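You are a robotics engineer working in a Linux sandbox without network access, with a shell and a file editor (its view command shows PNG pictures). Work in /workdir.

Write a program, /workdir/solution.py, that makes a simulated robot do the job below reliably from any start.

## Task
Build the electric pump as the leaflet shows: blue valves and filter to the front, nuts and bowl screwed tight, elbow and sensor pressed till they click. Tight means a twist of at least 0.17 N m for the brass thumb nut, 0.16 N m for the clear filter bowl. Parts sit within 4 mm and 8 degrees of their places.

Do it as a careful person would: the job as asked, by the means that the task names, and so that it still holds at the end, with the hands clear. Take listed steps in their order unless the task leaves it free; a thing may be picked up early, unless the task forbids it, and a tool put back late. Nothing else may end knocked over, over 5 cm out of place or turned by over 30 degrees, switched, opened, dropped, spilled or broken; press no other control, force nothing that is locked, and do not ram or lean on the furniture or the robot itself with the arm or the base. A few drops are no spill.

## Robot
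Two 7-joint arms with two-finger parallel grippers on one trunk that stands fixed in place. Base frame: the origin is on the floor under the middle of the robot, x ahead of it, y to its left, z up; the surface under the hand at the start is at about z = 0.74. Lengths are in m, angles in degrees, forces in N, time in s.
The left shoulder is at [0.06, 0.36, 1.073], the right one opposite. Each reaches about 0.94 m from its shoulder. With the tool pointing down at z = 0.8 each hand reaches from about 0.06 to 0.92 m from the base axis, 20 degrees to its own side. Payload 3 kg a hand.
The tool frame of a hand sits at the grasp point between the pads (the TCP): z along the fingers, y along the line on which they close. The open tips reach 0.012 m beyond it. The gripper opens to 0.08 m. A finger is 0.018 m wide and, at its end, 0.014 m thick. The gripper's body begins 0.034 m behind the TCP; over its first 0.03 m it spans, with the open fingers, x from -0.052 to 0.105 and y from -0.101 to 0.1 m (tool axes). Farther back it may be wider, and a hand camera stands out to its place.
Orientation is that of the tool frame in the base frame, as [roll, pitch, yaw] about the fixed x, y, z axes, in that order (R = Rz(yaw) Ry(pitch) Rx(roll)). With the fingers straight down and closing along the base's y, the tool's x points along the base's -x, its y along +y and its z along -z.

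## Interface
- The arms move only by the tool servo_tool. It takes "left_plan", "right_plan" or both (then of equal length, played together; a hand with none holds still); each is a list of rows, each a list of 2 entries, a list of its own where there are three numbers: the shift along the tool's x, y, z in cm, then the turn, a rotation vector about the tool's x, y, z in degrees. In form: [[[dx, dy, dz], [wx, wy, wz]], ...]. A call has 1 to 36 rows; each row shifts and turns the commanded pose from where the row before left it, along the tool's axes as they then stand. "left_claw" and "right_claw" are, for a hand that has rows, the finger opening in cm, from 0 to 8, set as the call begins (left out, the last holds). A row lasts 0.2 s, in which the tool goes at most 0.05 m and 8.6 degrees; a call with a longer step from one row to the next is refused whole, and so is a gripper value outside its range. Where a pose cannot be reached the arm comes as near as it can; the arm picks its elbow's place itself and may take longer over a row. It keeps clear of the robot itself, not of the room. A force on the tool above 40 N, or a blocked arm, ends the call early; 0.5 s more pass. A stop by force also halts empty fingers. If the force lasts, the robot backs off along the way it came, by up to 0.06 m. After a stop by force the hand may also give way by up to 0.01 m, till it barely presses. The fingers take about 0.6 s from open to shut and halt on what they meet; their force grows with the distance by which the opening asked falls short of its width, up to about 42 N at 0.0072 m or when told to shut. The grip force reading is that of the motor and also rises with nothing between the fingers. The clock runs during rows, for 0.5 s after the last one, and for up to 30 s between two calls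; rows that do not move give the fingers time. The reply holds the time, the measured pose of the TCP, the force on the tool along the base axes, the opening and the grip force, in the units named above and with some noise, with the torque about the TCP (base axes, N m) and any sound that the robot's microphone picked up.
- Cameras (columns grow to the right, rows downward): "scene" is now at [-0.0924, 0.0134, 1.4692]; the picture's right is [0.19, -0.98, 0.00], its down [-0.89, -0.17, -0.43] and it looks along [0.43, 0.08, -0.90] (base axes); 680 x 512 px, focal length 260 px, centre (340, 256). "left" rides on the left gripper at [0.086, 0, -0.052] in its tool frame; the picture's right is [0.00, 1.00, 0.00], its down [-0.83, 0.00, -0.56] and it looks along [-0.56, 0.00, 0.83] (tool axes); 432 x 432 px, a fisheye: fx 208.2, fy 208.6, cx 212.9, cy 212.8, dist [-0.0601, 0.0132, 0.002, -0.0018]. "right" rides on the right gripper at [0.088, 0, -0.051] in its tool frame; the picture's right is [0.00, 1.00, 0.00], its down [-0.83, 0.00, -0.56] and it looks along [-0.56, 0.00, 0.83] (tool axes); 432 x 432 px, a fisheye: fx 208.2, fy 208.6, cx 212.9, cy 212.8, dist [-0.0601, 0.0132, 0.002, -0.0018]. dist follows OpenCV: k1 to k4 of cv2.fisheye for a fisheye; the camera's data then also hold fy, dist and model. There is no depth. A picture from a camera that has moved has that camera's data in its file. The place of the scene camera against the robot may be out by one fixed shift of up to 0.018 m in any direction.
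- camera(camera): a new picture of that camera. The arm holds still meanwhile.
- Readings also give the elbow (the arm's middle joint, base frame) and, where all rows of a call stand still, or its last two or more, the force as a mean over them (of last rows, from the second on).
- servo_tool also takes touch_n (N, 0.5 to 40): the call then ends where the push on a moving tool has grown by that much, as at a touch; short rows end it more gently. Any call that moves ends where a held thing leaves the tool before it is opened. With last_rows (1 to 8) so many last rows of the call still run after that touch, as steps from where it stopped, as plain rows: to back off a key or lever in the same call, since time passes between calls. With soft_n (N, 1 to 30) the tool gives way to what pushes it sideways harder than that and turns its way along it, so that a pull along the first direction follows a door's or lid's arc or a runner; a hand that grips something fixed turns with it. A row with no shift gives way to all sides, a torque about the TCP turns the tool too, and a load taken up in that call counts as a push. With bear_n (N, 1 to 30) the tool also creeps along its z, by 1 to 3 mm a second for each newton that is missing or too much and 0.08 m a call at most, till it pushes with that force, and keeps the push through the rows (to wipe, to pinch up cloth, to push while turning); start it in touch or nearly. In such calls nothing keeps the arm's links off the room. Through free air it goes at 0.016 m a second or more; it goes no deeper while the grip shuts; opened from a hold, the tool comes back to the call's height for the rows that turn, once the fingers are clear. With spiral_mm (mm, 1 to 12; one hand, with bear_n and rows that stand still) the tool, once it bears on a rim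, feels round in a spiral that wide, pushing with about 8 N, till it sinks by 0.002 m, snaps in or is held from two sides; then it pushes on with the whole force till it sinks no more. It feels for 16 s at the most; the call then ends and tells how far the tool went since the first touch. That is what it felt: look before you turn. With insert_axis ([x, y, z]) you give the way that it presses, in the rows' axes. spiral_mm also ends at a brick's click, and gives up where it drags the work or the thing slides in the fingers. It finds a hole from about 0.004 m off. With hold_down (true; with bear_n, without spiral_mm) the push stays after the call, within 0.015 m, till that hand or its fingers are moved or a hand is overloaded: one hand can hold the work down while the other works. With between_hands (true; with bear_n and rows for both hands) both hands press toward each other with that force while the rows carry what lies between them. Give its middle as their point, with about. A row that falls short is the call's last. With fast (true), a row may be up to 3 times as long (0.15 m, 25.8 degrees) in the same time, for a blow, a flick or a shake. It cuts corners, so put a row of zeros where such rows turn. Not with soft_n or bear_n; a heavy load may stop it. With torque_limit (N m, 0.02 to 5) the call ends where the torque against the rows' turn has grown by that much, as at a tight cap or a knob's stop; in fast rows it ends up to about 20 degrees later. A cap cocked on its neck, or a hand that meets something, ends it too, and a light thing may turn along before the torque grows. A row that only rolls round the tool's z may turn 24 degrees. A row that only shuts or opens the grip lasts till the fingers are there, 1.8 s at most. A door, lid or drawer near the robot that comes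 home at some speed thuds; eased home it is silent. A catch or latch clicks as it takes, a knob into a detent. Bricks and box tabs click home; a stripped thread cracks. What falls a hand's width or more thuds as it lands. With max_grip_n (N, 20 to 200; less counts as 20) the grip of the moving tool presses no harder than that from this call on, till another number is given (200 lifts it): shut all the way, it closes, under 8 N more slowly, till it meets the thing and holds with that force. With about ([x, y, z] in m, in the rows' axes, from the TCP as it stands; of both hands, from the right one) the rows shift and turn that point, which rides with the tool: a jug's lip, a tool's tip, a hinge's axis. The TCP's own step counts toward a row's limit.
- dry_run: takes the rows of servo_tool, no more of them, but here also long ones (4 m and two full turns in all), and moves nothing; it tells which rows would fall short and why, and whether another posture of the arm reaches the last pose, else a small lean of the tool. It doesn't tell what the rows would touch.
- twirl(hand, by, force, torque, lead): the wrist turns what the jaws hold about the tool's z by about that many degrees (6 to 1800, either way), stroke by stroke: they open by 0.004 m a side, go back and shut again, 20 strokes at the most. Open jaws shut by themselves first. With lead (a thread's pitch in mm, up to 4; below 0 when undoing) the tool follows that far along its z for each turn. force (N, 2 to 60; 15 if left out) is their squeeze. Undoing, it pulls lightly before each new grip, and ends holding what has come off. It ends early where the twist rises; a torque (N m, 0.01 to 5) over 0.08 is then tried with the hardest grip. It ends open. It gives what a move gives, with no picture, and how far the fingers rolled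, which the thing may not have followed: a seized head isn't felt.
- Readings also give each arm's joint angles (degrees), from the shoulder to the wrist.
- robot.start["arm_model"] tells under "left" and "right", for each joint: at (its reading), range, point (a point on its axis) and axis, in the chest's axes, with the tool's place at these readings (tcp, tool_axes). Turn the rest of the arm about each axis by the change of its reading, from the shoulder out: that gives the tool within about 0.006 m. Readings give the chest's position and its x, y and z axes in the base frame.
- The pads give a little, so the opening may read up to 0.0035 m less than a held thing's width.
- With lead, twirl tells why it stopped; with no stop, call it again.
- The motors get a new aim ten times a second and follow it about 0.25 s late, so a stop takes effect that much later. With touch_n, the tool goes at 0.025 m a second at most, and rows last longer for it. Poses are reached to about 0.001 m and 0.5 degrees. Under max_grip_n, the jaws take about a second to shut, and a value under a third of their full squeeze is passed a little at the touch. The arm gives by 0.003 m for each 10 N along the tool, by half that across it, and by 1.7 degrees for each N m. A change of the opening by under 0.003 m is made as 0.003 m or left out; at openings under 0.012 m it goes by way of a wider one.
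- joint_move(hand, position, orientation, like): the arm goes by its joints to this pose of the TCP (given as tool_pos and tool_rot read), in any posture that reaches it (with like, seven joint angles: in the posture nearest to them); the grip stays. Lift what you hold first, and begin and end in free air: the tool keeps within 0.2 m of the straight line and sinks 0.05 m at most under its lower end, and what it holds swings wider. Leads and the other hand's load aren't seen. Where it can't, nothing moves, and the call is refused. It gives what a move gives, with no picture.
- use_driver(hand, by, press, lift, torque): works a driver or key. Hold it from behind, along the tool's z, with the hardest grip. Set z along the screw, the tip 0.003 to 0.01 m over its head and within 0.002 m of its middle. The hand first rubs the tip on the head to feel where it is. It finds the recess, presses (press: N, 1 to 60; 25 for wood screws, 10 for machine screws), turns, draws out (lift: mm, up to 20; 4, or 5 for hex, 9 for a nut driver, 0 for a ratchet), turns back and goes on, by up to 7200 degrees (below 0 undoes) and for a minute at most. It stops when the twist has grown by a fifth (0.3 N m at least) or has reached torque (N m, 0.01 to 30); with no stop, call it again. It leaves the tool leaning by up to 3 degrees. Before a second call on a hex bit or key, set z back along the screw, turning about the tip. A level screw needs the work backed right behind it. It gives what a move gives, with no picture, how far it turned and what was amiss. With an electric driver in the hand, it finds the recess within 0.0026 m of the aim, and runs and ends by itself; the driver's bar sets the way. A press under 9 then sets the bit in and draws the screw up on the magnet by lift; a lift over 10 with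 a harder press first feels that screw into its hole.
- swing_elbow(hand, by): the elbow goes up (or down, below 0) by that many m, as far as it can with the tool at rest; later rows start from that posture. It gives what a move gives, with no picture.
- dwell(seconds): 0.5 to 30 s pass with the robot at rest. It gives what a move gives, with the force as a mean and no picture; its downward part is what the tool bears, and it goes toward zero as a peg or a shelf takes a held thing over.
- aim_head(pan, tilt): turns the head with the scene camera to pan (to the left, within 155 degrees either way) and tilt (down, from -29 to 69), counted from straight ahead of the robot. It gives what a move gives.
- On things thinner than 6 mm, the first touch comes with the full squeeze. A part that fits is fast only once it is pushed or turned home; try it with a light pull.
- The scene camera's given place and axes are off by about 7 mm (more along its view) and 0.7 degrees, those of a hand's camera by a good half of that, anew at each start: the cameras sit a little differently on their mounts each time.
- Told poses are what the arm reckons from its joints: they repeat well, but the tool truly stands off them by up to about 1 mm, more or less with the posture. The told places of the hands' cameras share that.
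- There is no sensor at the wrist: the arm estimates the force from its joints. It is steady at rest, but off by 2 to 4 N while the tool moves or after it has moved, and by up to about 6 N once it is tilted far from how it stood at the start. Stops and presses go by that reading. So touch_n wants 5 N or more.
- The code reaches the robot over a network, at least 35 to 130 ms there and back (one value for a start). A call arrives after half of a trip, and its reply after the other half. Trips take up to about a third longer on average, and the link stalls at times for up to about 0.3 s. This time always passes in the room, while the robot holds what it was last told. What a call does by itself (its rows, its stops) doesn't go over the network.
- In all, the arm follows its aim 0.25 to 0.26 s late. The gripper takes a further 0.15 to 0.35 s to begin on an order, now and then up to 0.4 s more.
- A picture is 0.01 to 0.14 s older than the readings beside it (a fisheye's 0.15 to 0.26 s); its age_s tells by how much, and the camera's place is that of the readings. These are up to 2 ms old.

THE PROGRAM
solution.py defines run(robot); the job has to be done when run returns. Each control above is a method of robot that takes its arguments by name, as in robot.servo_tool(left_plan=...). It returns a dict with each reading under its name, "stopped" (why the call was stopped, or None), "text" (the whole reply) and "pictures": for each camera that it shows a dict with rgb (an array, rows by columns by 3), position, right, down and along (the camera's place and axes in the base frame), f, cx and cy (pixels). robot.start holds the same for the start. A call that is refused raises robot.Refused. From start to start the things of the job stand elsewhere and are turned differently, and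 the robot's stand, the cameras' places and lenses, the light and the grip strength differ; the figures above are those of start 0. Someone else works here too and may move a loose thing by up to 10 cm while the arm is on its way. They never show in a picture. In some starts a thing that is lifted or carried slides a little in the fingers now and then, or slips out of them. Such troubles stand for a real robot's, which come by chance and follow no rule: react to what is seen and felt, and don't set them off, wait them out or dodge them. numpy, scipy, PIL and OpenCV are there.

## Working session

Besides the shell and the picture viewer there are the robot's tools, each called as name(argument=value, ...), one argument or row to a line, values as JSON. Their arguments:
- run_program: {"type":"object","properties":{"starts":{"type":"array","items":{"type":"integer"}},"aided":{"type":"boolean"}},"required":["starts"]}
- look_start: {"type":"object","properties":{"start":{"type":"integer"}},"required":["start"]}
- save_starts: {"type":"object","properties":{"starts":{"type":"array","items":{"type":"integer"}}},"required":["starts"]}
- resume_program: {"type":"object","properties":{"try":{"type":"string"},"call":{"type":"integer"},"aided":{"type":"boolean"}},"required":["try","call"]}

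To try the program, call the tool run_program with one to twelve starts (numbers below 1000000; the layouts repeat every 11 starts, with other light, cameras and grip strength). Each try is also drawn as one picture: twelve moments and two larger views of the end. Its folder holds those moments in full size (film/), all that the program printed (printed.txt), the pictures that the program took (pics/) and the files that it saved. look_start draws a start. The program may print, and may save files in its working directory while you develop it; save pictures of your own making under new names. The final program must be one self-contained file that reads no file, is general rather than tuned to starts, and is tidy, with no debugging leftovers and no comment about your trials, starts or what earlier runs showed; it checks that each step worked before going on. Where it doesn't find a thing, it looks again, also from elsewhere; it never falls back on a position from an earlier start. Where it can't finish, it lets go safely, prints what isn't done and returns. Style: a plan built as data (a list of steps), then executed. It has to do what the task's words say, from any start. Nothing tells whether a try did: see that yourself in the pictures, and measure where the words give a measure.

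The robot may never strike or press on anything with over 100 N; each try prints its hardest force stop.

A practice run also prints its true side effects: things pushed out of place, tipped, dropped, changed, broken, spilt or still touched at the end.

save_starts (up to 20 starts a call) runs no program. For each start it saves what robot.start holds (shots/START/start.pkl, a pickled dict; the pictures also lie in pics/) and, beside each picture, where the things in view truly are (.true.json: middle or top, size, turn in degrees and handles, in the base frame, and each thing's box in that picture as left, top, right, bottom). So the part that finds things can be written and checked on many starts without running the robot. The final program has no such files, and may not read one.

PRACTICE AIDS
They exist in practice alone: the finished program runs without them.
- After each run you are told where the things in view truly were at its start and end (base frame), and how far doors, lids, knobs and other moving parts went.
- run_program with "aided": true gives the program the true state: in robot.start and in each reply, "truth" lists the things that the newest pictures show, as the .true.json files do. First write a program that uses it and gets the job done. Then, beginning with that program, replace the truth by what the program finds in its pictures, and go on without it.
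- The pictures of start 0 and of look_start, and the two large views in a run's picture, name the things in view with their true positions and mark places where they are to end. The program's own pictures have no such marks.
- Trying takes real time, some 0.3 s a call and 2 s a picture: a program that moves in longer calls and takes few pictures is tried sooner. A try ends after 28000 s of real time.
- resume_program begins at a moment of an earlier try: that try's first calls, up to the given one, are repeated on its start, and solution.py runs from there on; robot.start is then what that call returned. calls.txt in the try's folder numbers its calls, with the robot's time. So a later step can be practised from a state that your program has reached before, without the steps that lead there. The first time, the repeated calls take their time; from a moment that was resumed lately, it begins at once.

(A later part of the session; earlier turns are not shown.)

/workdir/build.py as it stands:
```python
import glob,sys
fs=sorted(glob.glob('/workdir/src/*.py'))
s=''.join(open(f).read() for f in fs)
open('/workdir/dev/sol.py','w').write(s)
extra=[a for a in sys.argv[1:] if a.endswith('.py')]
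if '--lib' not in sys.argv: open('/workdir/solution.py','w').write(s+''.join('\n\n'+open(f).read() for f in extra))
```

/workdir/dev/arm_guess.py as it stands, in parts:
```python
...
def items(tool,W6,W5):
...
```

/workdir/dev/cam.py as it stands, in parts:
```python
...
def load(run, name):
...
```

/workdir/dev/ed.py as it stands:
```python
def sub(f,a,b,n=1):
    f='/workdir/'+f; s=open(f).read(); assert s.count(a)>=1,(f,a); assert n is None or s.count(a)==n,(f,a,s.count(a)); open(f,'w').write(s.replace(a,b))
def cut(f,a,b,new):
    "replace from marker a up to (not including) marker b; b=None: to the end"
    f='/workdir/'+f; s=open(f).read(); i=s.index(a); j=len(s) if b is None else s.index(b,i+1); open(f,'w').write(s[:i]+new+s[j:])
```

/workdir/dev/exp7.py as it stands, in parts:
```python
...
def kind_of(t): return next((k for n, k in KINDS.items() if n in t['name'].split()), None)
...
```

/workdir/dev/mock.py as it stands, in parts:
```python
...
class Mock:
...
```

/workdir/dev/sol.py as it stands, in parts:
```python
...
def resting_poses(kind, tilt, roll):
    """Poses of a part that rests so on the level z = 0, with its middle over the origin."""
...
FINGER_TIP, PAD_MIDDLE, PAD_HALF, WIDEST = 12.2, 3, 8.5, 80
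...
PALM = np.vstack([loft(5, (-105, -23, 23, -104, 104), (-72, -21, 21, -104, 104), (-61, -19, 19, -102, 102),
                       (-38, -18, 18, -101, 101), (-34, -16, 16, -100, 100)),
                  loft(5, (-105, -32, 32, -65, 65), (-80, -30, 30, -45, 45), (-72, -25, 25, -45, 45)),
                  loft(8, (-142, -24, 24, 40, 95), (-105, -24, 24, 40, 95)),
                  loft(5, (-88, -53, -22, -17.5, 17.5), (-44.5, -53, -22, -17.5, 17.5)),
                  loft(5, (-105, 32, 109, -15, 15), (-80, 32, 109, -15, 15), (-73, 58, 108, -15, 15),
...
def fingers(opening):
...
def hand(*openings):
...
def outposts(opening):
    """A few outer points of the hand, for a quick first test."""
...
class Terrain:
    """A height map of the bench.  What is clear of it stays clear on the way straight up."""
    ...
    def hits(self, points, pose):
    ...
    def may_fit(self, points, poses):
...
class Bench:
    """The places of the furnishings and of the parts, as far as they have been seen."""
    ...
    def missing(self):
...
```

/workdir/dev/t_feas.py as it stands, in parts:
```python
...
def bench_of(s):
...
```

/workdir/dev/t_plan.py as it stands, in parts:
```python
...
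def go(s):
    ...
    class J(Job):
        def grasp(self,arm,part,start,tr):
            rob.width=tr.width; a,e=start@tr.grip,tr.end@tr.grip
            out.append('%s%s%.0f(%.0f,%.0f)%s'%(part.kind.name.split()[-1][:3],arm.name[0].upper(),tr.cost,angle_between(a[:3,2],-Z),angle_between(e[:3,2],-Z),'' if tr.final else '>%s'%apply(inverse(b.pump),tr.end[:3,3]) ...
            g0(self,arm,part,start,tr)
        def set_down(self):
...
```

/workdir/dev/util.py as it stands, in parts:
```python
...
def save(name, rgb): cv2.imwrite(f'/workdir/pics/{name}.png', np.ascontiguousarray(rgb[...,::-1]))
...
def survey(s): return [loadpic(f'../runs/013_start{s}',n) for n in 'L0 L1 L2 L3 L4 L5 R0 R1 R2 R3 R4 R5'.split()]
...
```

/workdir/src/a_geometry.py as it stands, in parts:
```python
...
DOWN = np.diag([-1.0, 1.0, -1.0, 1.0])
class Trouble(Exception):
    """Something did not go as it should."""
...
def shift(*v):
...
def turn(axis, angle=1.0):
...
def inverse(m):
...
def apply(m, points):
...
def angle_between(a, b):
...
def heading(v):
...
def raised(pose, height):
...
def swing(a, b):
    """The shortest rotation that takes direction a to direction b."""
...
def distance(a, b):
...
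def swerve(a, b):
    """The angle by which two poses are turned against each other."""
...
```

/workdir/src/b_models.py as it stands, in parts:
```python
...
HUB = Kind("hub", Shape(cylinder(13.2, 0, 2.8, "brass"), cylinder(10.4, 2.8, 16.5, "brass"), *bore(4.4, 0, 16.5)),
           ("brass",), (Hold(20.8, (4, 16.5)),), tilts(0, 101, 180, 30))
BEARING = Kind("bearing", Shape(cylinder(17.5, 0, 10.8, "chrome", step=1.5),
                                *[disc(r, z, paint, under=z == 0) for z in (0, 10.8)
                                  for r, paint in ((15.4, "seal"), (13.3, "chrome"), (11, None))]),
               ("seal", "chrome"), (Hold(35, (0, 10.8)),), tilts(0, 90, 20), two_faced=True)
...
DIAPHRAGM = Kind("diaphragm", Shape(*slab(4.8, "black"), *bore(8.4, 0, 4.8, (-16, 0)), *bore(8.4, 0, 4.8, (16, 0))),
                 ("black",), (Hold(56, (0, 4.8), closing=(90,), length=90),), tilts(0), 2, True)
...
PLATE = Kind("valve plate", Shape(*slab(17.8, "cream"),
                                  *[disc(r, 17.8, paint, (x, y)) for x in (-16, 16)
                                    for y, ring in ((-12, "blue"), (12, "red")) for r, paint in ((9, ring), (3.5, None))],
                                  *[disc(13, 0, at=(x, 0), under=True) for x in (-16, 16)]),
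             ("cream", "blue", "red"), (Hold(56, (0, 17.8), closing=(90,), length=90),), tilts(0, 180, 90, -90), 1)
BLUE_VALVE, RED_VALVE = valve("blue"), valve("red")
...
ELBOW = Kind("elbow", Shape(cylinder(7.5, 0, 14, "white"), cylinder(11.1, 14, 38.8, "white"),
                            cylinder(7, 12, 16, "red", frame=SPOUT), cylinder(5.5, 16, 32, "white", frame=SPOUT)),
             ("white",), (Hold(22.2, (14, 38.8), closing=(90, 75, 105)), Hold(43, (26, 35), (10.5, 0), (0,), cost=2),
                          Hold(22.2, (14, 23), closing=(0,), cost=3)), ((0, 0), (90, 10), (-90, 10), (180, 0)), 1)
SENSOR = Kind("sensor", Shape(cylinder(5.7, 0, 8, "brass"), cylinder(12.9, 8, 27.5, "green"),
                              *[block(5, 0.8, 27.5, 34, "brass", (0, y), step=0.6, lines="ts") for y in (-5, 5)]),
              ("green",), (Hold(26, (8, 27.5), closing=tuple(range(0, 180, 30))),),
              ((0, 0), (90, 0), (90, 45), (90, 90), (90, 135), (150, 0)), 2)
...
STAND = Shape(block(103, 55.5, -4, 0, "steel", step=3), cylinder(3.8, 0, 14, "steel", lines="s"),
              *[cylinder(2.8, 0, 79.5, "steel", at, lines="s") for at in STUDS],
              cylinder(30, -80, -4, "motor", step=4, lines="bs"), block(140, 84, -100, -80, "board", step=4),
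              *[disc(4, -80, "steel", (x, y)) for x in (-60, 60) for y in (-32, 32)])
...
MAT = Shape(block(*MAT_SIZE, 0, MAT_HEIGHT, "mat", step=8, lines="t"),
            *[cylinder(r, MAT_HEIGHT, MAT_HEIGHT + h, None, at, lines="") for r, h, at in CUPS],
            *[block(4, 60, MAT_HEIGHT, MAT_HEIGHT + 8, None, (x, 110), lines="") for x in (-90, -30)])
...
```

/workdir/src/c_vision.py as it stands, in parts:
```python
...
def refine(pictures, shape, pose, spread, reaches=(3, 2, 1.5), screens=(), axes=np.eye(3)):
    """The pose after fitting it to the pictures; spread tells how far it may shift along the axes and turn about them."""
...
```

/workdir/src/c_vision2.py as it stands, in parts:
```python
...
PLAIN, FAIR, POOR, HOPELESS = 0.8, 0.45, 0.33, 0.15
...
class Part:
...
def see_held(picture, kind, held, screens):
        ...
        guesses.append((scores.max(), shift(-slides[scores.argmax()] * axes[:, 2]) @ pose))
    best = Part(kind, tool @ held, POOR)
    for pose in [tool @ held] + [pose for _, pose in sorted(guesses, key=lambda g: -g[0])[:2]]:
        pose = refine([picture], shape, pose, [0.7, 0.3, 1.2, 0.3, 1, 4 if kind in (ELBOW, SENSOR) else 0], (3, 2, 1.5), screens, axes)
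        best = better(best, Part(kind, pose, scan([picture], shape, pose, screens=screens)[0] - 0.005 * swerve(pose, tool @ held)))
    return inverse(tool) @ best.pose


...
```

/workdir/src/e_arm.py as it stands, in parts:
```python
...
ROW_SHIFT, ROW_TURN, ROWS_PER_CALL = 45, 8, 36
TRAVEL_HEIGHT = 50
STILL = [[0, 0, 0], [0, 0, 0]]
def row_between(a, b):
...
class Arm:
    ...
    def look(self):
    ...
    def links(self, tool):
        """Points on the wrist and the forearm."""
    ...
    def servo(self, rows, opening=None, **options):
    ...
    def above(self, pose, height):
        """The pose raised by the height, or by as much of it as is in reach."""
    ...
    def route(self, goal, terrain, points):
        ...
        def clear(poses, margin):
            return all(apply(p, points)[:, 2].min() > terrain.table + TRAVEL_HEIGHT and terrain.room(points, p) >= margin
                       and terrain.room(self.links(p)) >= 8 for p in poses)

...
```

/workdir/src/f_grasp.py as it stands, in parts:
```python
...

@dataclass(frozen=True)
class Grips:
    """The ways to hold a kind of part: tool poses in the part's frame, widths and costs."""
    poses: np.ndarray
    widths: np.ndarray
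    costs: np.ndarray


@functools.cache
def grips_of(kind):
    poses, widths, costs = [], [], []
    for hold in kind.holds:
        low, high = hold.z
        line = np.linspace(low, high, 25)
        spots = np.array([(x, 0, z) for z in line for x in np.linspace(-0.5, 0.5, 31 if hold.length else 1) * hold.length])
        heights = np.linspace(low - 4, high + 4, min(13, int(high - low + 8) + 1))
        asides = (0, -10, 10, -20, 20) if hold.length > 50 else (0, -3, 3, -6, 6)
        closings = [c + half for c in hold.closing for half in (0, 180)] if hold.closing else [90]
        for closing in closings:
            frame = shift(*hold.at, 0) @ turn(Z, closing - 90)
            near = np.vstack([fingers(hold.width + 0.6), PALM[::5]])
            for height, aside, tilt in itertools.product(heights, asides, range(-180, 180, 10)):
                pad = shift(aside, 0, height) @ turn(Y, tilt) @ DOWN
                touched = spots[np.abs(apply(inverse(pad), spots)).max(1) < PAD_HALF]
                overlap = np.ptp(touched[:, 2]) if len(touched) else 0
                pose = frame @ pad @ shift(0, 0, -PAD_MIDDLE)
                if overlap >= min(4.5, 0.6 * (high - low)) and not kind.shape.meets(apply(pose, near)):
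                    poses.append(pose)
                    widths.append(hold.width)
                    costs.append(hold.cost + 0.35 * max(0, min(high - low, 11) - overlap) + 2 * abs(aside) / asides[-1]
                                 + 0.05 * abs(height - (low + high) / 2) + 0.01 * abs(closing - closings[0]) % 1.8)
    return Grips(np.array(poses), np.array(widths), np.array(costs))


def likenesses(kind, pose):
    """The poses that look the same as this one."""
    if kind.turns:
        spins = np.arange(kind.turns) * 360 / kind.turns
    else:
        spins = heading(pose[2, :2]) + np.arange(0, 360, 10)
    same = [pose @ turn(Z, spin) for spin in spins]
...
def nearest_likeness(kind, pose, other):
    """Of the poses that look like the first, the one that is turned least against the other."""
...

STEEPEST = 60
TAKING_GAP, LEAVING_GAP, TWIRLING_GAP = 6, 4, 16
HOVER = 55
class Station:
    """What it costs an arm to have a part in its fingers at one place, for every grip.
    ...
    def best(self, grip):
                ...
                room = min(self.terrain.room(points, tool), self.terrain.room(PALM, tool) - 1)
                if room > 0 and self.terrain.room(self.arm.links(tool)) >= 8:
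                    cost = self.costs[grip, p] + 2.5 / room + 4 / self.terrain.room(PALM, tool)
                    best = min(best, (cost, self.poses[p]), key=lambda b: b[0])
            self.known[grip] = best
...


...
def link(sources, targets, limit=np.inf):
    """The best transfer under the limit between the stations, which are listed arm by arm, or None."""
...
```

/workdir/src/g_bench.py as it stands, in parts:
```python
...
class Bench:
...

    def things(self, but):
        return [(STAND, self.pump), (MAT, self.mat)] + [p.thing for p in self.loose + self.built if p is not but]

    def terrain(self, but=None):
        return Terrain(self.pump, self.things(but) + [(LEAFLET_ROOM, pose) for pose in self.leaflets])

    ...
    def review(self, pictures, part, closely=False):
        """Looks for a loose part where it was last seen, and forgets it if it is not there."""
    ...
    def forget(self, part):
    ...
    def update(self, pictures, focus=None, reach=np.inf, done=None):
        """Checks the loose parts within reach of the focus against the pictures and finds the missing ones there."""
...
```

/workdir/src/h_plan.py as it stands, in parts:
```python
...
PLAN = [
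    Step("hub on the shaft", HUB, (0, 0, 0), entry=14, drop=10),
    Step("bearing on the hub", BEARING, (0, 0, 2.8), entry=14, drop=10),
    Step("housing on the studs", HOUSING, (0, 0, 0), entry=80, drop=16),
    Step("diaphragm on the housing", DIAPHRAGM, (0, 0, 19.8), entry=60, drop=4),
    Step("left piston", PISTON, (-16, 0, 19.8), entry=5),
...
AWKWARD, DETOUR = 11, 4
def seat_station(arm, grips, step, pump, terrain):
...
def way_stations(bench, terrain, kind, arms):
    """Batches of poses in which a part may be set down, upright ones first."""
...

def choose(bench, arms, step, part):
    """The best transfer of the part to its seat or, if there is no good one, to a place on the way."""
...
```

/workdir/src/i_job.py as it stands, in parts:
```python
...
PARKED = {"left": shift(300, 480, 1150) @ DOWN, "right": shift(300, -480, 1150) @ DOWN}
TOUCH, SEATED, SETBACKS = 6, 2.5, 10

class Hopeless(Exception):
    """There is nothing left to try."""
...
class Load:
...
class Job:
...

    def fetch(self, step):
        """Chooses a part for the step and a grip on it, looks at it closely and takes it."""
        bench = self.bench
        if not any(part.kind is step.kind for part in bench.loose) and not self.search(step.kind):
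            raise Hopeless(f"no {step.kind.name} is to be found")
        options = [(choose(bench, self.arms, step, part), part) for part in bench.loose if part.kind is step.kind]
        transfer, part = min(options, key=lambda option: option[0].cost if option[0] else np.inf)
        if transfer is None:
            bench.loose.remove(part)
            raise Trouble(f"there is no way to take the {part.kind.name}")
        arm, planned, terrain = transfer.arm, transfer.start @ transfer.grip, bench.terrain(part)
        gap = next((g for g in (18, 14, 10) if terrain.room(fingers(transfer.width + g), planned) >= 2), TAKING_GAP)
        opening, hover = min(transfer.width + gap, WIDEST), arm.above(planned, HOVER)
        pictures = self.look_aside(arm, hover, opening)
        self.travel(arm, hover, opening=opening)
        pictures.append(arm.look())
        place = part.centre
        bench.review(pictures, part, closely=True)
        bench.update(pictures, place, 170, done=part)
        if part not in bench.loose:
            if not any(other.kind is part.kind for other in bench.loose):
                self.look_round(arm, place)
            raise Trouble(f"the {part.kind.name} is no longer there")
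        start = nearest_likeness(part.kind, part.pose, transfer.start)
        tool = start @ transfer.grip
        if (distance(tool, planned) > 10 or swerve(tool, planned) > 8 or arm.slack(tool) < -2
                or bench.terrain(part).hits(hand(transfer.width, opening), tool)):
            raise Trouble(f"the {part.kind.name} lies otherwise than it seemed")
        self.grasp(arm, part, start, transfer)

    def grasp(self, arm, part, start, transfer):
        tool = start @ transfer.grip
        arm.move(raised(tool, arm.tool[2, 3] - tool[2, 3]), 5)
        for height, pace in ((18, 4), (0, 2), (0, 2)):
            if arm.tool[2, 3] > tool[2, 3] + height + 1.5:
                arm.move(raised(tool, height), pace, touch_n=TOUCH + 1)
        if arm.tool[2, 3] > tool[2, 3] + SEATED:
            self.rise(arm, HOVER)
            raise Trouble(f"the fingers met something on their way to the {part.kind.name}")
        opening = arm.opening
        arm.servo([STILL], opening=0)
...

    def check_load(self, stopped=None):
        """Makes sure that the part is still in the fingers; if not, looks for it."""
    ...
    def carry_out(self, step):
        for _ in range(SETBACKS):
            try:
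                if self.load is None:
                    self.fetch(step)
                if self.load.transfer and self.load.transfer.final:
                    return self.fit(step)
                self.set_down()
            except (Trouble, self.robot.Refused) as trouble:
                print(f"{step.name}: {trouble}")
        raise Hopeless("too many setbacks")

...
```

View /workdir/pics/touch.png

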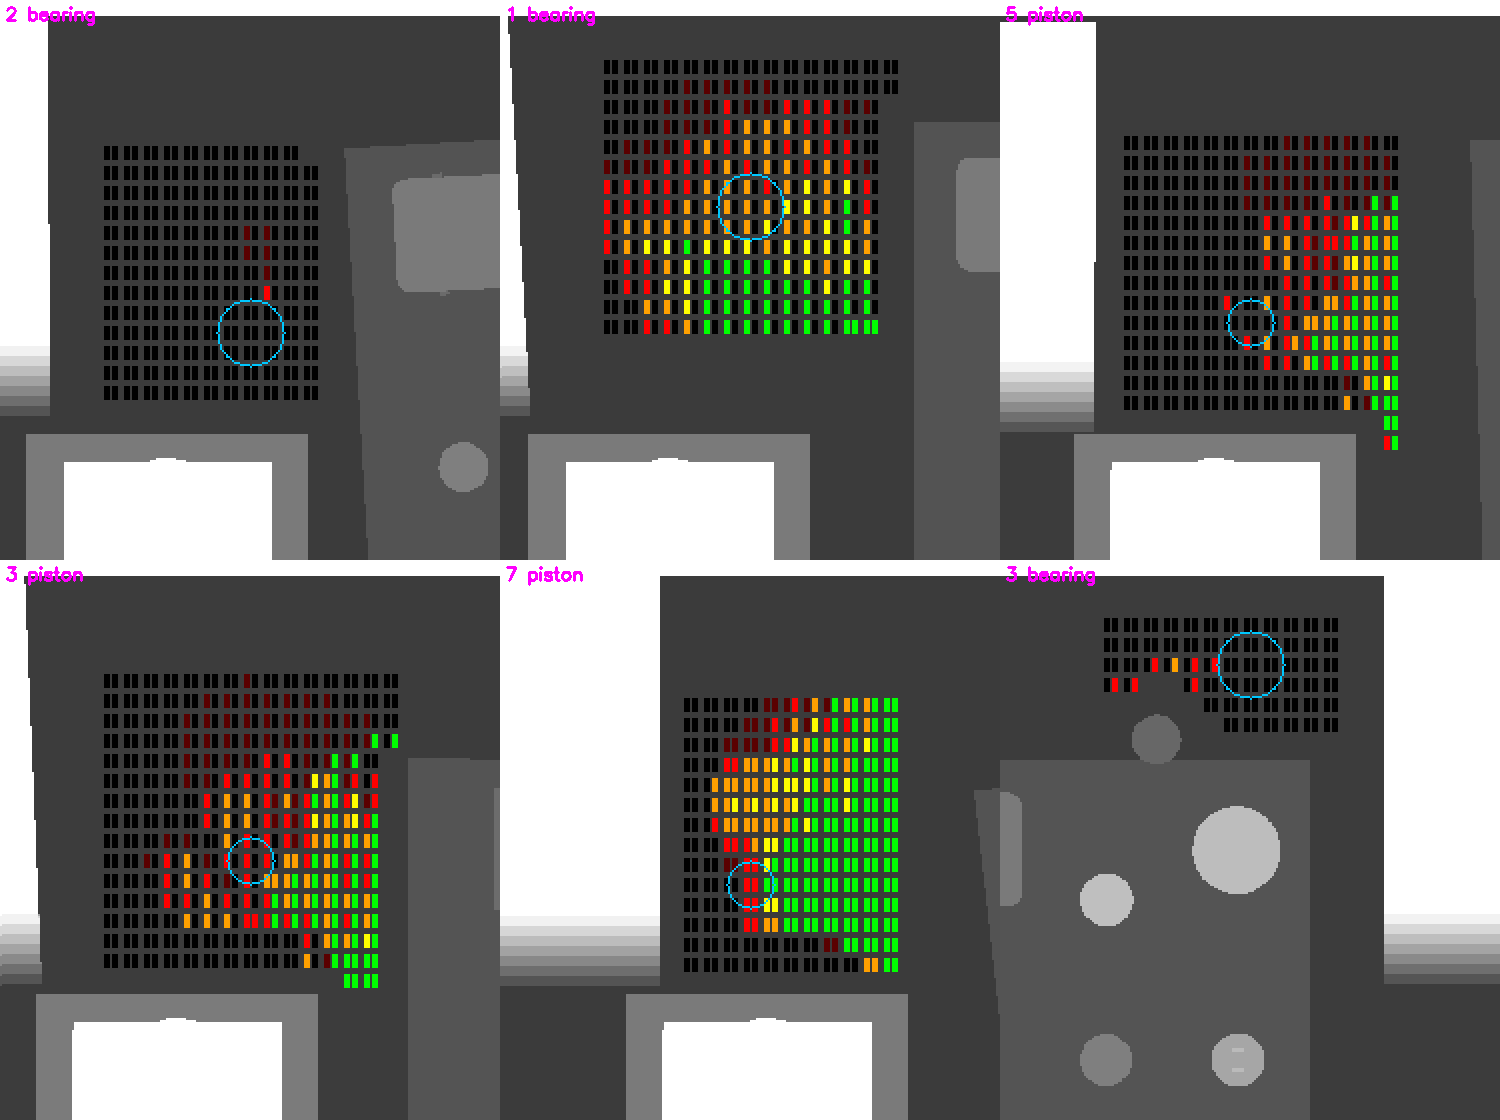

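```bash
cd /workdir; export OMP_NUM_THREADS=1 OPENBLAS_NUM_THREADS=1; cat > /tmp/e.py <<'EOF'
import sys,re; sys.path.insert(0,'/workdir/dev')
from ed import *
sub('src/f_grasp.py','heights = np.linspace(low - 4, high + 4, min(13, int(high - low + 8) + 1))','heights = np.linspace(low - 4, high + 5.5, min(14, int(high - low + 9.5) + 1))')
sub('src/f_grasp.py','0.6 * (high - low))','0.55 * (high - low))')
sub('src/f_grasp.py','''                if room > 0 and self.terrain.room(self.arm.links(tool)) >= 8:
                    cost = self.costs[grip, p] + 2.5 / room + 4 / self.terrain.room(PALM, tool)
''','''                arm_room = self.terrain.room(self.arm.links(tool)) if room > 0 else 0
                if arm_room >= ARM_ROOM:
                    cost = self.costs[grip, p] + 2.5 / room + 4 / self.terrain.room(PALM, tool) + 28 / arm_room - 2
''')
sub('src/e_arm.py','TRAVEL_HEIGHT = 50','TRAVEL_HEIGHT, ARM_ROOM = 50, 5')
sub('src/e_arm.py','terrain.room(self.links(p)) >= 8','terrain.room(self.links(p)) >= max(margin, ARM_ROOM)')
sub('src/c_vision2.py','''        pose = refine([picture], shape, pose, [0.7, 0.3, 1.2, 0.3, 1, 4 if kind in (ELBOW, SENSOR) else 0], (3, 2, 1.5), screens, axes)
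''','''        pose = refine([picture], shape, pose, [0.7, 0.3, 1.2, 0.3, 1, spin], (3, 2, 1.5), screens, axes)
''')
sub('src/c_vision2.py','''    best = Part(kind, tool @ held, POOR)
''','''    best, spin = Part(kind, tool @ held, POOR), 0 if not kind.turns else 0.5 if kind.holds[0].length else 4
''')
open('/workdir/src/f_grasp.py','a').write('''

@dataclass
class Slide:
    """One arm sets a fingertip on a part and draws it along the way."""
    cost: float
    arm: Arm
    tool: np.ndarray
    way: np.ndarray


def fingertip_on(points, angles):
    """Poses of the open hand, tilted, slanted and spun by the angles, whose lowest corner rests on the points."""
    tools = np.tile(np.eye(4), (len(points), 1, 1))
    tools[:, :3, :3] = Rotation.from_euler("yxz", angles, degrees=True).as_matrix() @ DOWN[:3, :3]
    corners = np.array([(x, y, FINGER_TIP) for x in (-8, 8) for y in (-53, 53)])
    lowest = corners[(tools[:, 2, :3] @ corners.T).argmin(1)]
    tools[:, :3, 3] = points - np.einsum("nij,nj->ni", tools[:, :3, :3], lowest)
    return tools


def find_slide(arm, part, way, terrain):
    """The best slide along the way that a random search turns up, or None."""
    shape, random = part.kind.shape, np.random.default_rng(0)
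    skin = apply(part.pose, shape.skin[:, :3])
    depth = np.min([s.gap(apply(inverse(part.pose), skin - 4 * Z)) for s in shape.solids], axis=0)
    top = skin[skin[:, 2] > skin[:, 2].max() - 3]
    top = top[np.argsort(depth[skin[:, 2] > skin[:, 2].max() - 3] + 0.02 * np.linalg.norm(top - part.centre, axis=1))]
    top, points, found = top[:max(1, len(top) // 2)], hand(WIDEST), []
    stops = [shift(way * t) for t in np.linspace(0, 1, 2 + int(np.linalg.norm(way) / 15))]
    angles = random.uniform((-50, -40, 0), (50, 40, 360), (30000, 3))
    for spread in (6, 3, 1.5, 0):
        touched = top[random.integers(len(top), size=len(angles))]
        tools = fingertip_on(touched, angles)
        slack = np.min([arm.slack(move @ tools) for move in (stops[0], stops[-1], shift(0, 0, HOVER))], axis=0)
        costs = (np.hypot(*angles.T[:2]) / 12 + 0.1 * np.maximum(0, 15 - slack)
                 + 4 * np.linalg.norm((touched - part.centre)[:, :2], axis=1) / shape.radius)
        order = np.argsort(costs)[slack[np.argsort(costs)] > 0]
        for move in (stops[0], stops[-1]):
            order = order[terrain.may_fit(outposts(WIDEST), move @ tools[order])]
        for i in np.r_[order[:100], random.permutation(order[100:])[:300]]:
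            room = terrain.MARGINS[-1]
            for tool in (move @ tools[i] for move in stops):
                room = min(room, terrain.room(points, tool) + 2) if room > 2 else room
                room = min(room, terrain.room(arm.links(tool))) if room > 2 else room
            found.append((costs[i] + 60 / (room + 0.1), room, angles[i], tools[i]))
        found = sorted(found, key=lambda f: f[0])[:20]
        if not found:
            return None
        angles = np.repeat([f[2] for f in found], 100, axis=0) + random.normal(0, spread, (100 * len(found), 3))
    return next((Slide(cost, arm, tool, way) for cost, room, _, tool in found if room >= ARM_ROOM), None)
''')
cut('src/h_plan.py','def choose(',None,'''def stations_at(arms, kind, pose, terrain):
    return [Station(arm, grips_of(kind), likenesses(kind, pose), terrain) for arm in arms]


def taking_cost(arms, kind, pose, terrain):
    stations = stations_at(arms, kind, pose, terrain)
    transfer = link(stations, stations)
    return transfer.cost / 2 if transfer else np.inf


def choose_transfer(bench, arms, part, step, limit=AWKWARD):
    """The best transfer of the part to its seat or, if none costs less than the limit, to a place on the way."""
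    kind, terrain = part.kind, bench.terrain(part)
    sources = stations_at(arms, kind, part.pose, terrain)
    seats = [seat_station(arm, grips_of(kind), step, bench.pump, terrain) for arm in arms]
    best = link(sources, seats) if limit else None
    if best and best.cost < limit or not link(sources, sources):
        return best
    for poses in way_stations(bench, terrain, kind, arms):
        for pose in poses:
            limit = best.cost - DETOUR if best else np.inf
            stations = stations_at(arms, kind, pose, terrain)
            first = link(sources, stations, limit - 1)
            if first:
                second = link(stations, seats, limit - first.cost)
                first.cost += DETOUR + (second.cost if second else 40 + angle_between(pose[:3, 2], Z) / 10)
                first.final = False
                best = first if best is None or first.cost < best.cost else best
        if best and best.cost < 40:
            break
    return best


def slid(part, way, terrain):
    """The pose in which a part comes to rest when it is drawn along the way; None if it meets a step or stays on one."""
    corners = apply(part.pose, part.kind.shape.corners)
    skin = apply(part.pose, part.kind.shape.skin[:, :3])
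    under = np.array([terrain.height(skin + t * way).max() for t in np.linspace(0, 1, 15)])
    ground = terrain.height(np.vstack([skin, corners]) + way, 3)
    if np.diff(under).max() > 1 or np.ptp(ground) > 1 or ground.max() < corners[:, 2].min() - 10:
        return None
    upward = part.pose[:3, 2] * np.sign(part.pose[2, 2])
    pose = shift(part.centre + way) @ (swing(upward, Z) if upward[2] > 0.75 else np.eye(4)) @ shift(-part.centre) @ part.pose
    return raised(pose, ground.max() - apply(pose, part.kind.shape.corners)[:, 2].min())


def choose_slide(bench, arms, part):
    """The best way to draw a part that cannot be taken to where it can, or None."""
    terrain, ways = bench.terrain(part), []
    for length in (20, 35, 50, 70, 95, 125):
        for way in (apply(turn(Z, bearing), length * X) for bearing in range(0, 360, 24)):
            pose = slid(part, way, terrain)
            if pose is not None:
                ways.append((taking_cost(arms, part.kind, pose, terrain) + length / 50, way))
        if sum(cost < 7 for cost, _ in ways) > 1:
            break
    for cost, way in sorted(ways, key=lambda w: w[0])[:6]:
        slides = [find_slide(arm, part, way, terrain) for arm in arms if cost < np.inf]
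        if any(slides):
            return min(filter(None, slides), key=lambda slide: slide.cost)
    return None


def choose(bench, arms, step):
    """What to do next for the step: a part and its transfer or slide.  It may be a part that is in the way."""
    parts = [part for part in bench.loose if part.kind is step.kind]
    options = [(part, choose_transfer(bench, arms, part, step)) for part in parts]
    part, transfer = min(options, key=lambda option: option[1].cost if option[1] else np.inf)
    if transfer:
        return part, transfer
    for part in parts:
        near = sorted((p for p in bench.loose if p is not part), key=lambda p: np.linalg.norm(p.centre - part.centre))[:4]
        for group in [[p] for p in near] + [near[:n] for n in (2, 3)]:
            if taking_cost(arms, part.kind, part.pose, bench.terrain(part, *group)) < AWKWARD:
                for other in group:
                    transfer = choose_transfer(bench, arms, other, next(s for s in PLAN if s.kind is other.kind), 0)
                    if transfer:
                        return other, transfer
        slide = choose_slide(bench, arms, part)
        if slide:
            return part, slide
    return parts[0], None
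''')
sub('src/g_bench.py','''    def things(self, but):
        return [(STAND, self.pump), (MAT, self.mat)] + [p.thing for p in self.loose + self.built if p is not but]

    def terrain(self, but=None):
        return Terrain(self.pump, self.things(but) +''','''    def things(self, *but):
        return [(STAND, self.pump), (MAT, self.mat)] + [p.thing for p in self.loose + self.built if p not in but]

    def terrain(self, *but):
        return Terrain(self.pump, self.things(*but) +''')
cut('src/i_job.py','    def fetch(','    def check_load','''    def fetch(self, step):
        """Takes a part for the step, or does what has to be done before one can be taken."""
        bench = self.bench
        if not any(part.kind is step.kind for part in bench.loose) and not self.search(step.kind):
            raise Hopeless(f"no {step.kind.name} is to be found")
        part, move = choose(bench, self.arms, step)
        if move is None:
            bench.loose.remove(part)
            raise Trouble(f"there is no way to take the {part.kind.name}")
        if isinstance(move, Slide):
            self.slide(part, move)
        else:
            self.grasp(part, move)

    def approach(self, arm, part, tool, opening):
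        """Brings the hand over the tool's pose and looks closely at the part and its neighbours."""
        bench, hover, place = self.bench, arm.above(tool, HOVER), part.centre
        pictures = self.look_aside(arm, hover, opening)
        self.travel(arm, hover, opening=opening)
        pictures.append(arm.look())
        bench.review(pictures, part, closely=True)
        bench.update(pictures, place, 170, done=part)
        if part not in bench.loose:
            if not any(other.kind is part.kind for other in bench.loose):
                self.look_round(arm, place)
            raise Trouble(f"the {part.kind.name} is no longer there")

    def descend(self, arm, part, planned, tool, openings, beyond=0):
        """Lowers the empty hand to the tool's pose, unless that differs too much from the planned one."""
        if (distance(tool, planned) > 10 or swerve(tool, planned) > 8 or arm.slack(tool) < -2
                or self.bench.terrain(part).hits(hand(*openings), tool)):
            raise Trouble(f"the {part.kind.name} lies otherwise than it seemed")
        arm.move(raised(tool, arm.tool[2, 3] - tool[2, 3]), 5)
        for height, pace in ((18, 4), (-beyond, 2), (0, 2)):
            if arm.tool[2, 3] > tool[2, 3] + height + 1.5:
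                arm.move(raised(tool, height), pace, touch_n=TOUCH + 1)
        if arm.tool[2, 3] > tool[2, 3] + SEATED:
            self.rise(arm, HOVER)
            raise Trouble(f"the fingers met something on their way to the {part.kind.name}")

    def slide(self, part, slide):
        arm, place = slide.arm, part.centre
        self.approach(arm, part, slide.tool, WIDEST)
        self.descend(arm, part, slide.tool, shift(part.centre - place) @ slide.tool, [WIDEST], beyond=4)
        row = row_between(arm.tool, shift(slide.way / (ROWS_PER_CALL - 2)) @ arm.tool)
        arm.servo([STILL] * 2 + [row] * (ROWS_PER_CALL - 2), bear_n=5, insert_axis=(-arm.tool[2, :3]).tolist())
        self.rise(arm, HOVER)
        pose = slid(part, slide.way, self.bench.terrain(part))
        part.pose = shift(slide.way) @ part.pose if pose is None else pose

    def grasp(self, part, transfer):
        arm, planned, terrain = transfer.arm, transfer.start @ transfer.grip, self.bench.terrain(part)
        room = min(2, terrain.room(fingers(transfer.width + TAKING_GAP), planned))
        gap = next((g for g in (18, 14, 10) if terrain.room(fingers(transfer.width + g), planned) >= room), TAKING_GAP)
        opening = min(transfer.width + gap, WIDEST)
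        self.approach(arm, part, planned, opening)
        start = nearest_likeness(part.kind, part.pose, transfer.start)
        tool = start @ transfer.grip
        flat = part.kind is DIAPHRAGM and apply(tool, fingers(opening))[:, 2].min() > start[2, 3] - part.kind.shape.high[2] * (start[2, 2] < 0)
        self.descend(arm, part, planned, tool, [transfer.width, opening], beyond=3 * flat)
        arm.servo([STILL], opening=0)
        if not -4 < arm.opening - transfer.width < 2:
            arm.servo([STILL], opening=opening)
            self.rise(arm, HOVER)
            part.misses += 1
            if part.misses > 1:
                self.bench.forget(part)
            raise Trouble(f"the fingers missed the {part.kind.name}")
        held = inverse(arm.tool) @ start
        held[1, 3] = inverse(transfer.grip)[1, 3]
        self.bench.loose.remove(part)
        self.load = Load(arm, part.kind, held, arm.opening, transfer)
        self.check_load(self.rise(arm, 25))

''')
sub('src/i_job.py','''        flat = part.kind is DIAPHRAGM and apply(tool, fingers(opening))[:, 2].min() > start[2, 3] - part.kind.shape.high[2] * (start[2, 2] < 0)
        self.descend(arm, part, planned, tool, [transfer.width, opening], beyond=3 * flat)
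''','''        shallow = apply(tool, fingers(opening))[:, 2].min() > apply(start, part.kind.shape.corners)[:, 2].max() - 4
        self.descend(arm, part, planned, tool, [transfer.width, opening], beyond=3 * shallow)
''')
sub('src/i_job.py','''                if self.load is None:
                    self.fetch(step)
                if self.load.transfer and self.load.transfer.final:
                    return self.fit(step)
                self.set_down()
            except (Trouble, self.robot.Refused) as trouble:
                print(f"{step.name}: {trouble}")
''','''                while self.load is None:
                    self.fetch(step)
                if self.load.transfer and self.load.transfer.final:
                    return self.fit(step)
                self.set_down()
            except (Trouble, self.robot.Refused) as trouble:
                print(f"{step.name}: {trouble}")
''')
sub('src/i_job.py','''                while self.load is None:
                    self.fetch(step)
                if self.load.transfer and self.load.transfer.final:
                    return self.fit(step)
                self.set_down()
''','''                if self.load is None:
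                    self.fetch(step)
                elif self.load.transfer and self.load.transfer.final:
                    return self.fit(step)
                else:
                    self.set_down()
''')
sub('src/i_job.py','TOUCH, SEATED, SETBACKS = 6, 2.5, 10','TOUCH, SEATED, ATTEMPTS = 6, 2.5, 24')
sub('src/i_job.py','range(SETBACKS)','range(ATTEMPTS)')
sub('dev/t_plan.py','''        def grasp(self,arm,part,start,tr):
            rob.width=tr.width; a,e=start@tr.grip,tr.end@tr.grip''','''        def slide(self,part,sl):
            out.append('SLIDE %s %s %s c%.0f lean %.0f'%(part.kind.name,sl.arm.name,(sl.way@b.pump[:3,:2]).round(),sl.cost,angle_between(sl.tool[:3,2],-Z))); Job.slide(self,part,sl)
        def grasp(self,part,tr):
            arm=tr.arm; rob.width=tr.width; a,e=tr.start@tr.grip,tr.end@tr.grip''')
sub('dev/t_plan.py','g0(self,arm,part,start,tr)','g0(self,part,tr)')
EOF
python3 /tmp/e.py; python3 build.py --lib; cd dev; time timeout 570 python3 t_plan.py 7 1 3 5
```

```text
7 cpu 107 t 643.2 hubR9(40,40) cpu11 beaR5(0,0) houR7(10,10) diaL5(10,10) pisL5(0,0) SLIDE piston right [20. -2.] c7 lean 4 pisR10(30,30) cpu17 plaL7(10,10) valL4(0,0) valL5(0,0) valL4(0,0) valR5(10,10) heaL3(10,10) nutL5(0,0) nutL5(0,0) filL1(0,0) bowR1(0,0) elbL2(4,0) senL4(0,0)
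1 cpu 109 t 697.4 hubL3(0,0) beaL15(10,10) houL7(10,10) SLIDE diaphragm left [-20. -93.] c8 lean 21 diaL9(0,0) cpu32 pisL5(0,0) pisL6(10,10) SLIDE valve plate left [ -4. -20.] c5 lean 1 plaL3(0,0) valL4(0,0) valL4(0,0) valL4(0,0) valL5(0,0) heaL3(10,10) nutL5(0,0) nutR11(0,0)>[208.   4.] nutL5(0,0) filR2(10,10) bowR13(30,30)>[208.  16.] bowL1(0,0) elbL2(10,10) senL7(20,20)
5 cpu 120 t 689.4 HOPELESS hub on the shaft Counter({'hub on the shaft: there is no way to take the hub': 1}) NO bearing on the hub houL9(10,10) SLIDE diaphragm right [ 15. -68.] c6 lean 2 diaR10(0,0) cpu23 pisL5(0,0) SLIDE piston right [50. -5.] c13 lean 17 pisR14(30,30) cpu27 plaR3(10,10) valL4(0,0) valR4(0,0) valL4(0,0) valR5(10,10) heaL2(0,0) nutR11(0,0)>[  64. -116.] nutL5(0,0) nutR5(0,0) filR1(0,0) bowR8(10,10)>[  64. -116.] bowR1(0,0) elbR4(20,20) senR4(10,10)
3 cpu 135 t 993.0 hubR3(0,0) SLIDE bearing right [-70.  -7.] c20 lean 39 beaR16(40,40) cpu24 houL8(10,10) cpu13 diaR5(10,10) pisR7(10,10) SLIDE piston left [ 21. -28.] c12 lean 16 pisR13(30,30) cpu34 plaR3(0,0) valL4(0,0) valL58(1,1)>[  36. -109.] valR58(1,1)>[  44. -109.] valR58(1,1)>[  40. -124.] valL58(1,1)>[  40. -124.] valL58(1,1)>[  40. -124.] valL58(1,1)>[  40. -124.] valL58(1,1)>[  40. -124.] valL58(1,1)>[  40. -124.] valL58(1,1)>[  40. -124.] valL58(1,1)>[  40. -124.] valL58(1,1)>[  40. -124.] valL58(1,1)>[  40. -124.] HOPELESS right blue valve cpu12 valL4(0,0) valL4(0,0) heaL2(0,0) nutL6(0,0) nutR5(0,0) filR1(0,0) bowR1(0,0) elbL4(20,20) senR5(0,0)
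real	4m6.871s
user	7m40.667s
sys	0m12.341s
```

```bash
cd /workdir/dev; export OMP_NUM_THREADS=1 OPENBLAS_NUM_THREADS=1; cat > t_dbg.py <<'EOF'
from t_feas import *
arms=Job(mock.Mock(0)).arms
for s in (311,313):
    b=bench_of(s); T=pickle.load(open(f'../runs/013_start{s}/T.pkl','rb'))
    for p in b.loose:
        if 'valve' in p.kind.name and p.kind is not PLATE or p.kind is HUB: print(p.kind.name,apply(inverse(b.pump),p.centre).round(1),'tilt',angle_between(p.pose[:3,2],Z).round(),p.pose[:3,2],'low',apply(p.pose,p.kind.shape.corners)[:,2].min().round(1),round(p.score,2))
    for t in T:
        if kind_of(t) in (BLUE_VALVE,RED_VALVE,HUB,BEARING): print('  ',t['name'],apply(inverse(b.pump),np.array(t['centre'])*1000).round(1),t['tilt'],t['yaw'])
    print('mat',apply(inverse(b.pump),b.mat[:3,3]),heading(b.mat[:3,0]))
    ter=b.terrain(); im=np.clip((ter.maps[0]-ter.table)*5+40,0,255).astype(np.uint8)[::-1,560:1200]
    globals()[f'i{s}']=cv2.cvtColor(im,cv2.COLOR_GRAY2RGB)
save('touch',np.hstack([i311,i313]))
EOF
python3 t_dbg.py
```

```text
red valve [ 204.5 -115.4  -82.7] tilt 0.0 [0. 0. 1.] low 750.1 0.8
red valve [ 314.5 -115.6  -82.7] tilt 0.0 [0. 0. 1.] low 750.1 0.8
hub [437.6 -38.7 -92.7] tilt 0.0 [0. 0. 1.] low 740.1 0.74
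blue valve [ 149.5 -115.4  -82.7] tilt 0.0 [0. 0. 1.] low 750.1 0.7
blue valve [ 248.5 -141.5  -85.4] tilt 101.0 [-0.49  0.85 -0.19] low 748.1 0.66
   brass drive hub [437.6 -38.7 -93.1] 0 139.0
   steel bearing [356.9 207.4 -96.1] 0 93.0
   blue inlet valve [ 149.5 -115.4  -83.1] 0 -90.0
   blue inlet valve [ 248.5 -141.5  -86.1] 101 -104.0
   red outlet valve [ 204.5 -115.4  -83.1] 0 -90.0
   red outlet valve [ 314.5 -115.6  -83.1] 0 -90.0
mat [ 250.81    4.3  -101.  ] -90.03675769947239
red valve [224.6 -82.8 -82.7] tilt 0.0 [0. 0. 1.] low 749.7 0.83
red valve [334.6 -79.6 -82.7] tilt 0.0 [0. 0. 1.] low 749.7 0.79
blue valve [169.6 -84.9 -82.7] tilt 0.0 [0. 0. 1.] low 749.7 0.74
blue valve [279.6 -80.7 -82.7] tilt 0.0 [0. 0. 1.] low 749.7 0.74
hub [411.5 -98.1 -92.8] tilt 180.0 [-0. -0. -1.] low 739.7 0.64
   brass drive hub [411.6 -96.5 -86.7] 33 171.0
   steel bearing [125.3  67.  -88.7] 24 -113.0
   blue inlet valve [169.6 -84.9 -82.7] 0 -88.0
   blue inlet valve [279.6 -80.7 -82.7] 0 -88.0
   red outlet valve [224.6 -82.8 -82.7] 0 -88.0
   red outlet valve [334.6 -79.6 -82.7] 0 -88.0
mat [ 267.67   38.1  -101.  ] -88.40426340883482
```

View /workdir/pics/touch.png

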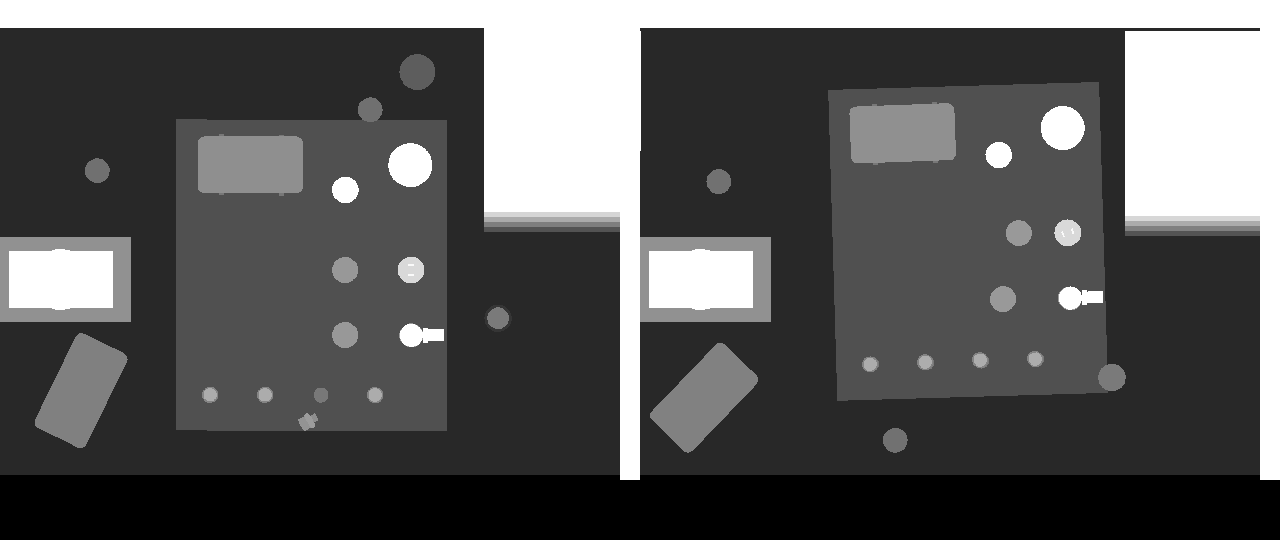

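```bash
cd /workdir/dev; export OMP_NUM_THREADS=1 OPENBLAS_NUM_THREADS=1; cat > t_dbg.py <<'EOF'
from t_feas import *
import sol
sol.STEEPEST=80
arms=Job(mock.Mock(0)).arms
g=grips_of(BLUE_VALVE); tilt=np.array([np.degrees(np.arctan2(-p[0,2],-p[2,2])) for p in g.poses]).round()
print(len(tilt),collections.Counter(tilt))
for s in (311,308):
  b=bench_of(s)
  for st in PLAN[:7]:
    q=next((p for p in b.loose if p.kind is st.kind),None)
    if q: b.loose.remove(q); b.built.append(Part(st.kind,b.pump@shift(st.seat)))
  part=next(p for p in b.loose if p.kind is BLUE_VALVE); ter=b.terrain(part)
  def show(name,S):
    c={}
    for i in np.flatnonzero(S.costs.min(1)<np.inf):
        if abs(tilt[i])<=90: c[tilt[i]]=min(c.get(tilt[i],np.inf),S.best(i)[0])
    print(name,{int(k):round(v) for k,v in sorted(c.items()) if v<np.inf})
  for arm in arms:
    for st in PLAN[7:11:3]: show(arm.name+st.name,seat_station(arm,g,st,b.pump,ter))
    for k in (0,3,6,9):
        pose=b.mat@shift(-60,-60,8)@resting_poses(BLUE_VALVE,101,0)[k]; show(f'{arm.name} lying {pose[:3,2]}',Station(arm,g,likenesses(BLUE_VALVE,pose),ter))
EOF
python3 t_dbg.py
```

```text
263 Counter({np.float64(-180.0): 25, np.float64(-90.0): 23, np.float64(90.0): 23, np.float64(-0.0): 20, np.float64(-80.0): 13, np.float64(80.0): 13, np.float64(-100.0): 13, np.float64(100.0): 13, np.float64(-10.0): 12, np.float64(10.0): 12, np.float64(-70.0): 6, np.float64(-170.0): 6, np.float64(170.0): 6, np.float64(-110.0): 6, np.float64(110.0): 6, np.float64(60.0): 5, np.float64(-60.0): 5, np.float64(-20.0): 5, np.float64(70.0): 5, np.float64(20.0): 5, np.float64(120.0): 5, np.float64(160.0): 4, np.float64(-30.0): 4, np.float64(30.0): 4, np.float64(-120.0): 4, np.float64(-50.0): 3, np.float64(50.0): 3, np.float64(-160.0): 3, np.float64(-40.0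): 2, np.float64(40.0): 2, np.float64(-130.0): 2, np.float64(130.0): 2, np.float64(140.0): 2, np.float64(-140.0): 1})
leftleft blue valve {-80: 12, -70: 11, -60: 9, -40: 5, -30: 3, -20: 3, -10: 2, 0: 1, 10: 2, 20: 3, 30: 3, 40: 4, 50: 5, 60: 6, 70: 8, 80: 10}
leftright red valve {-40: 4, -30: 3, -20: 3, -10: 2, 0: 1, 10: 2, 20: 3, 30: 3, 40: 5, 60: 9, 70: 11, 80: 10}
left lying [-0.98  0.   -0.19] {-90: 2, 90: 2}
left lying [-0.   -0.98 -0.19] {-90: 2}
left lying [ 0.98 -0.   -0.19] {-90: 2, 90: 2}
left lying [ 0.    0.98 -0.19] {90: 2}
rightleft blue valve {-50: 6, -40: 4, -30: 3, -20: 3, -10: 2, 0: 1, 10: 2, 20: 3, 30: 4, 40: 5, 50: 5, 60: 6, 70: 8, 80: 9}
rightright red valve {-70: 12, -60: 9, -40: 8, -30: 4, -20: 3, -10: 2, 0: 1, 10: 2, 20: 3, 30: 6, 40: 7, 60: 9, 70: 10, 80: 10}
right lying [-0.98  0.   -0.19] {-90: 2, 90: 2}
right lying [-0.   -0.98 -0.19] {-90: 2, 90: 2}
right lying [ 0.98 -0.   -0.19] {-90: 2, 90: 2}
right lying [ 0.    0.98 -0.19] {-90: 2}
leftleft blue valve {-80: 10, -70: 11, -60: 9, -40: 7, -30: 4, -20: 3, -10: 2, 0: 1, 10: 2, 20: 3, 30: 3, 40: 4, 50: 5, 60: 7, 70: 8, 80: 10}
leftright red valve {-40: 4, -30: 3, -20: 3, -10: 2, 0: 1, 10: 2, 20: 3, 30: 3, 40: 4, 50: 10, 60: 9, 70: 11, 80: 10}
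left lying [-0.98 -0.   -0.19] {-90: 3, 90: 3}
left lying [ 0.   -0.98 -0.19] {-90: 2}
left lying [ 0.98  0.   -0.19] {-90: 2, 90: 2}
left lying [-0.    0.98 -0.19] {-90: 5, 90: 3}
rightleft blue valve {-40: 4, -30: 3, -20: 3, -10: 2, 0: 1, 10: 2, 20: 3, 30: 4, 40: 5, 50: 5, 60: 6, 70: 8, 80: 9}
rightright red valve {-40: 5, -30: 4, -20: 3, -10: 2, 0: 1, 10: 2, 20: 3, 30: 3, 40: 5, 70: 10, 80: 10}
right lying [-0.98 -0.   -0.19] {}
right lying [ 0.   -0.98 -0.19] {-90: 3, 90: 3}
right lying [ 0.98  0.   -0.19] {-90: 2, 90: 2}
right lying [-0.    0.98 -0.19] {-90: 2}
```

```bash
cd /workdir; export OMP_NUM_THREADS=1 OPENBLAS_NUM_THREADS=1; cat > /tmp/e.py <<'EOF'
import sys,re; sys.path.insert(0,'/workdir/dev')
from ed import *
sub('src/f_grasp.py','else (0, -3, 3, -6, 6)','else (0, -3, 3, -6, 6, -7.5, 7.5)')
sub('src/f_grasp.py','STEEPEST = 60','STEEPEST = 90')
EOF
python3 /tmp/e.py; python3 build.py --lib; cd dev; cat > t_det.py <<'EOF'
from util import *
import sys, time
def go(s):
    cal=pickle.load(open(f'cal/{s}.pk','rb')); T=[t for t in pickle.load(open(f'../runs/013_start{s}/T.pkl','rb')) if kind_of(t)]
    b=Bench(cal['pump'],cal['mat'],[st.kind for st in PLAN]); b.leaflets=cal['leaf']; P=survey(s); t0=time.process_time(); b.update(P); out=[]
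    for p in b.loose:
        t=min(T,key=lambda t:np.linalg.norm(np.array(t['centre'])*1000-p.centre)); e=np.linalg.norm(np.array(t['centre'])*1000-p.centre); tilt=angle_between(p.pose[:3,2],Z)
        if p.kind.two_faced: tilt=min(tilt,180-tilt); t=dict(t,tilt=min(t['tilt'],180-t['tilt']))
        if kind_of(t) is not p.kind or e>3.5 or abs(tilt-t['tilt'])>8 or t['tilt']>0: out.append(f"{p.kind.name}{'' if kind_of(t) is p.kind else '='+t['name']} e{e:.0f} tilt {tilt:.0f}/{t['tilt']} s{p.score:.2f}")
    print(s%11,'cpu %.0f'%(time.process_time()-t0),'missing',[k.name for k in b.missing()],out,flush=True)
    pickle.dump([(p.kind.name,p.pose,p.score) for p in b.loose],open(f'cal/{s}_found.pk','wb'))
if __name__=='__main__':
    import multiprocessing as mp
    with mp.Pool(2) as P: P.map(go,[308+int(a) for a in sys.argv[1:]] or range(308,319),1)
EOF
time python3 t_det.py
```

```text
multiprocessing.pool.RemoteTraceback: 
"""
Traceback (most recent call last):
  File "/workdir/dev/t_det.py", line 5, in go
    b=Bench(cal['pump'],cal['mat'],[st.kind for st in PLAN]); b.leaflets=cal['leaf']; P=survey(s); t0=time.process_time(); b.update(P); out=[]
                                                                                                                           ~~~~~~~~^^^
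  File "/workdir/dev/sol.py", line 1375, in update
    self.detect(pictures, wanted, cells, usable)
    ~~~~~~~~~~~^^^^^^^^^^^^^^^^^^^^^^^^^^^^^^^^^
  File "/workdir/dev/sol.py", line 1392, in detect
    guesses.append(identify(views, kind, place, self.levels(place), screens))
                                                ~~~~~~~~~~~^^^^^^^
  File "/workdir/dev/sol.py", line 1327, in levels
    levels = levels * (inside < 12) + [height]
             ~~~~~~~^~~~~~~~~~~~~~~
TypeError: can't multiply sequence by non-int of type 'numpy.bool'
"""

The above exception was the direct cause of the following exception:

Traceback (most recent call last):
  File "/workdir/dev/t_det.py", line 14, in <module>
    with mp.Pool(2) as P: P.map(go,[308+int(a) for a in sys.argv[1:]] or range(308,319),1)
                          ~~~~~^^^^^^^^^^^^^^^^^^^^^^^^^^^^^^^^^^^^^^^^^^^^^^^^^^^^^^^^^^^
TypeError: can't multiply sequence by non-int of type 'numpy.bool'

real	0m9.060s
user	0m16.318s
sys	0m0.367s
```

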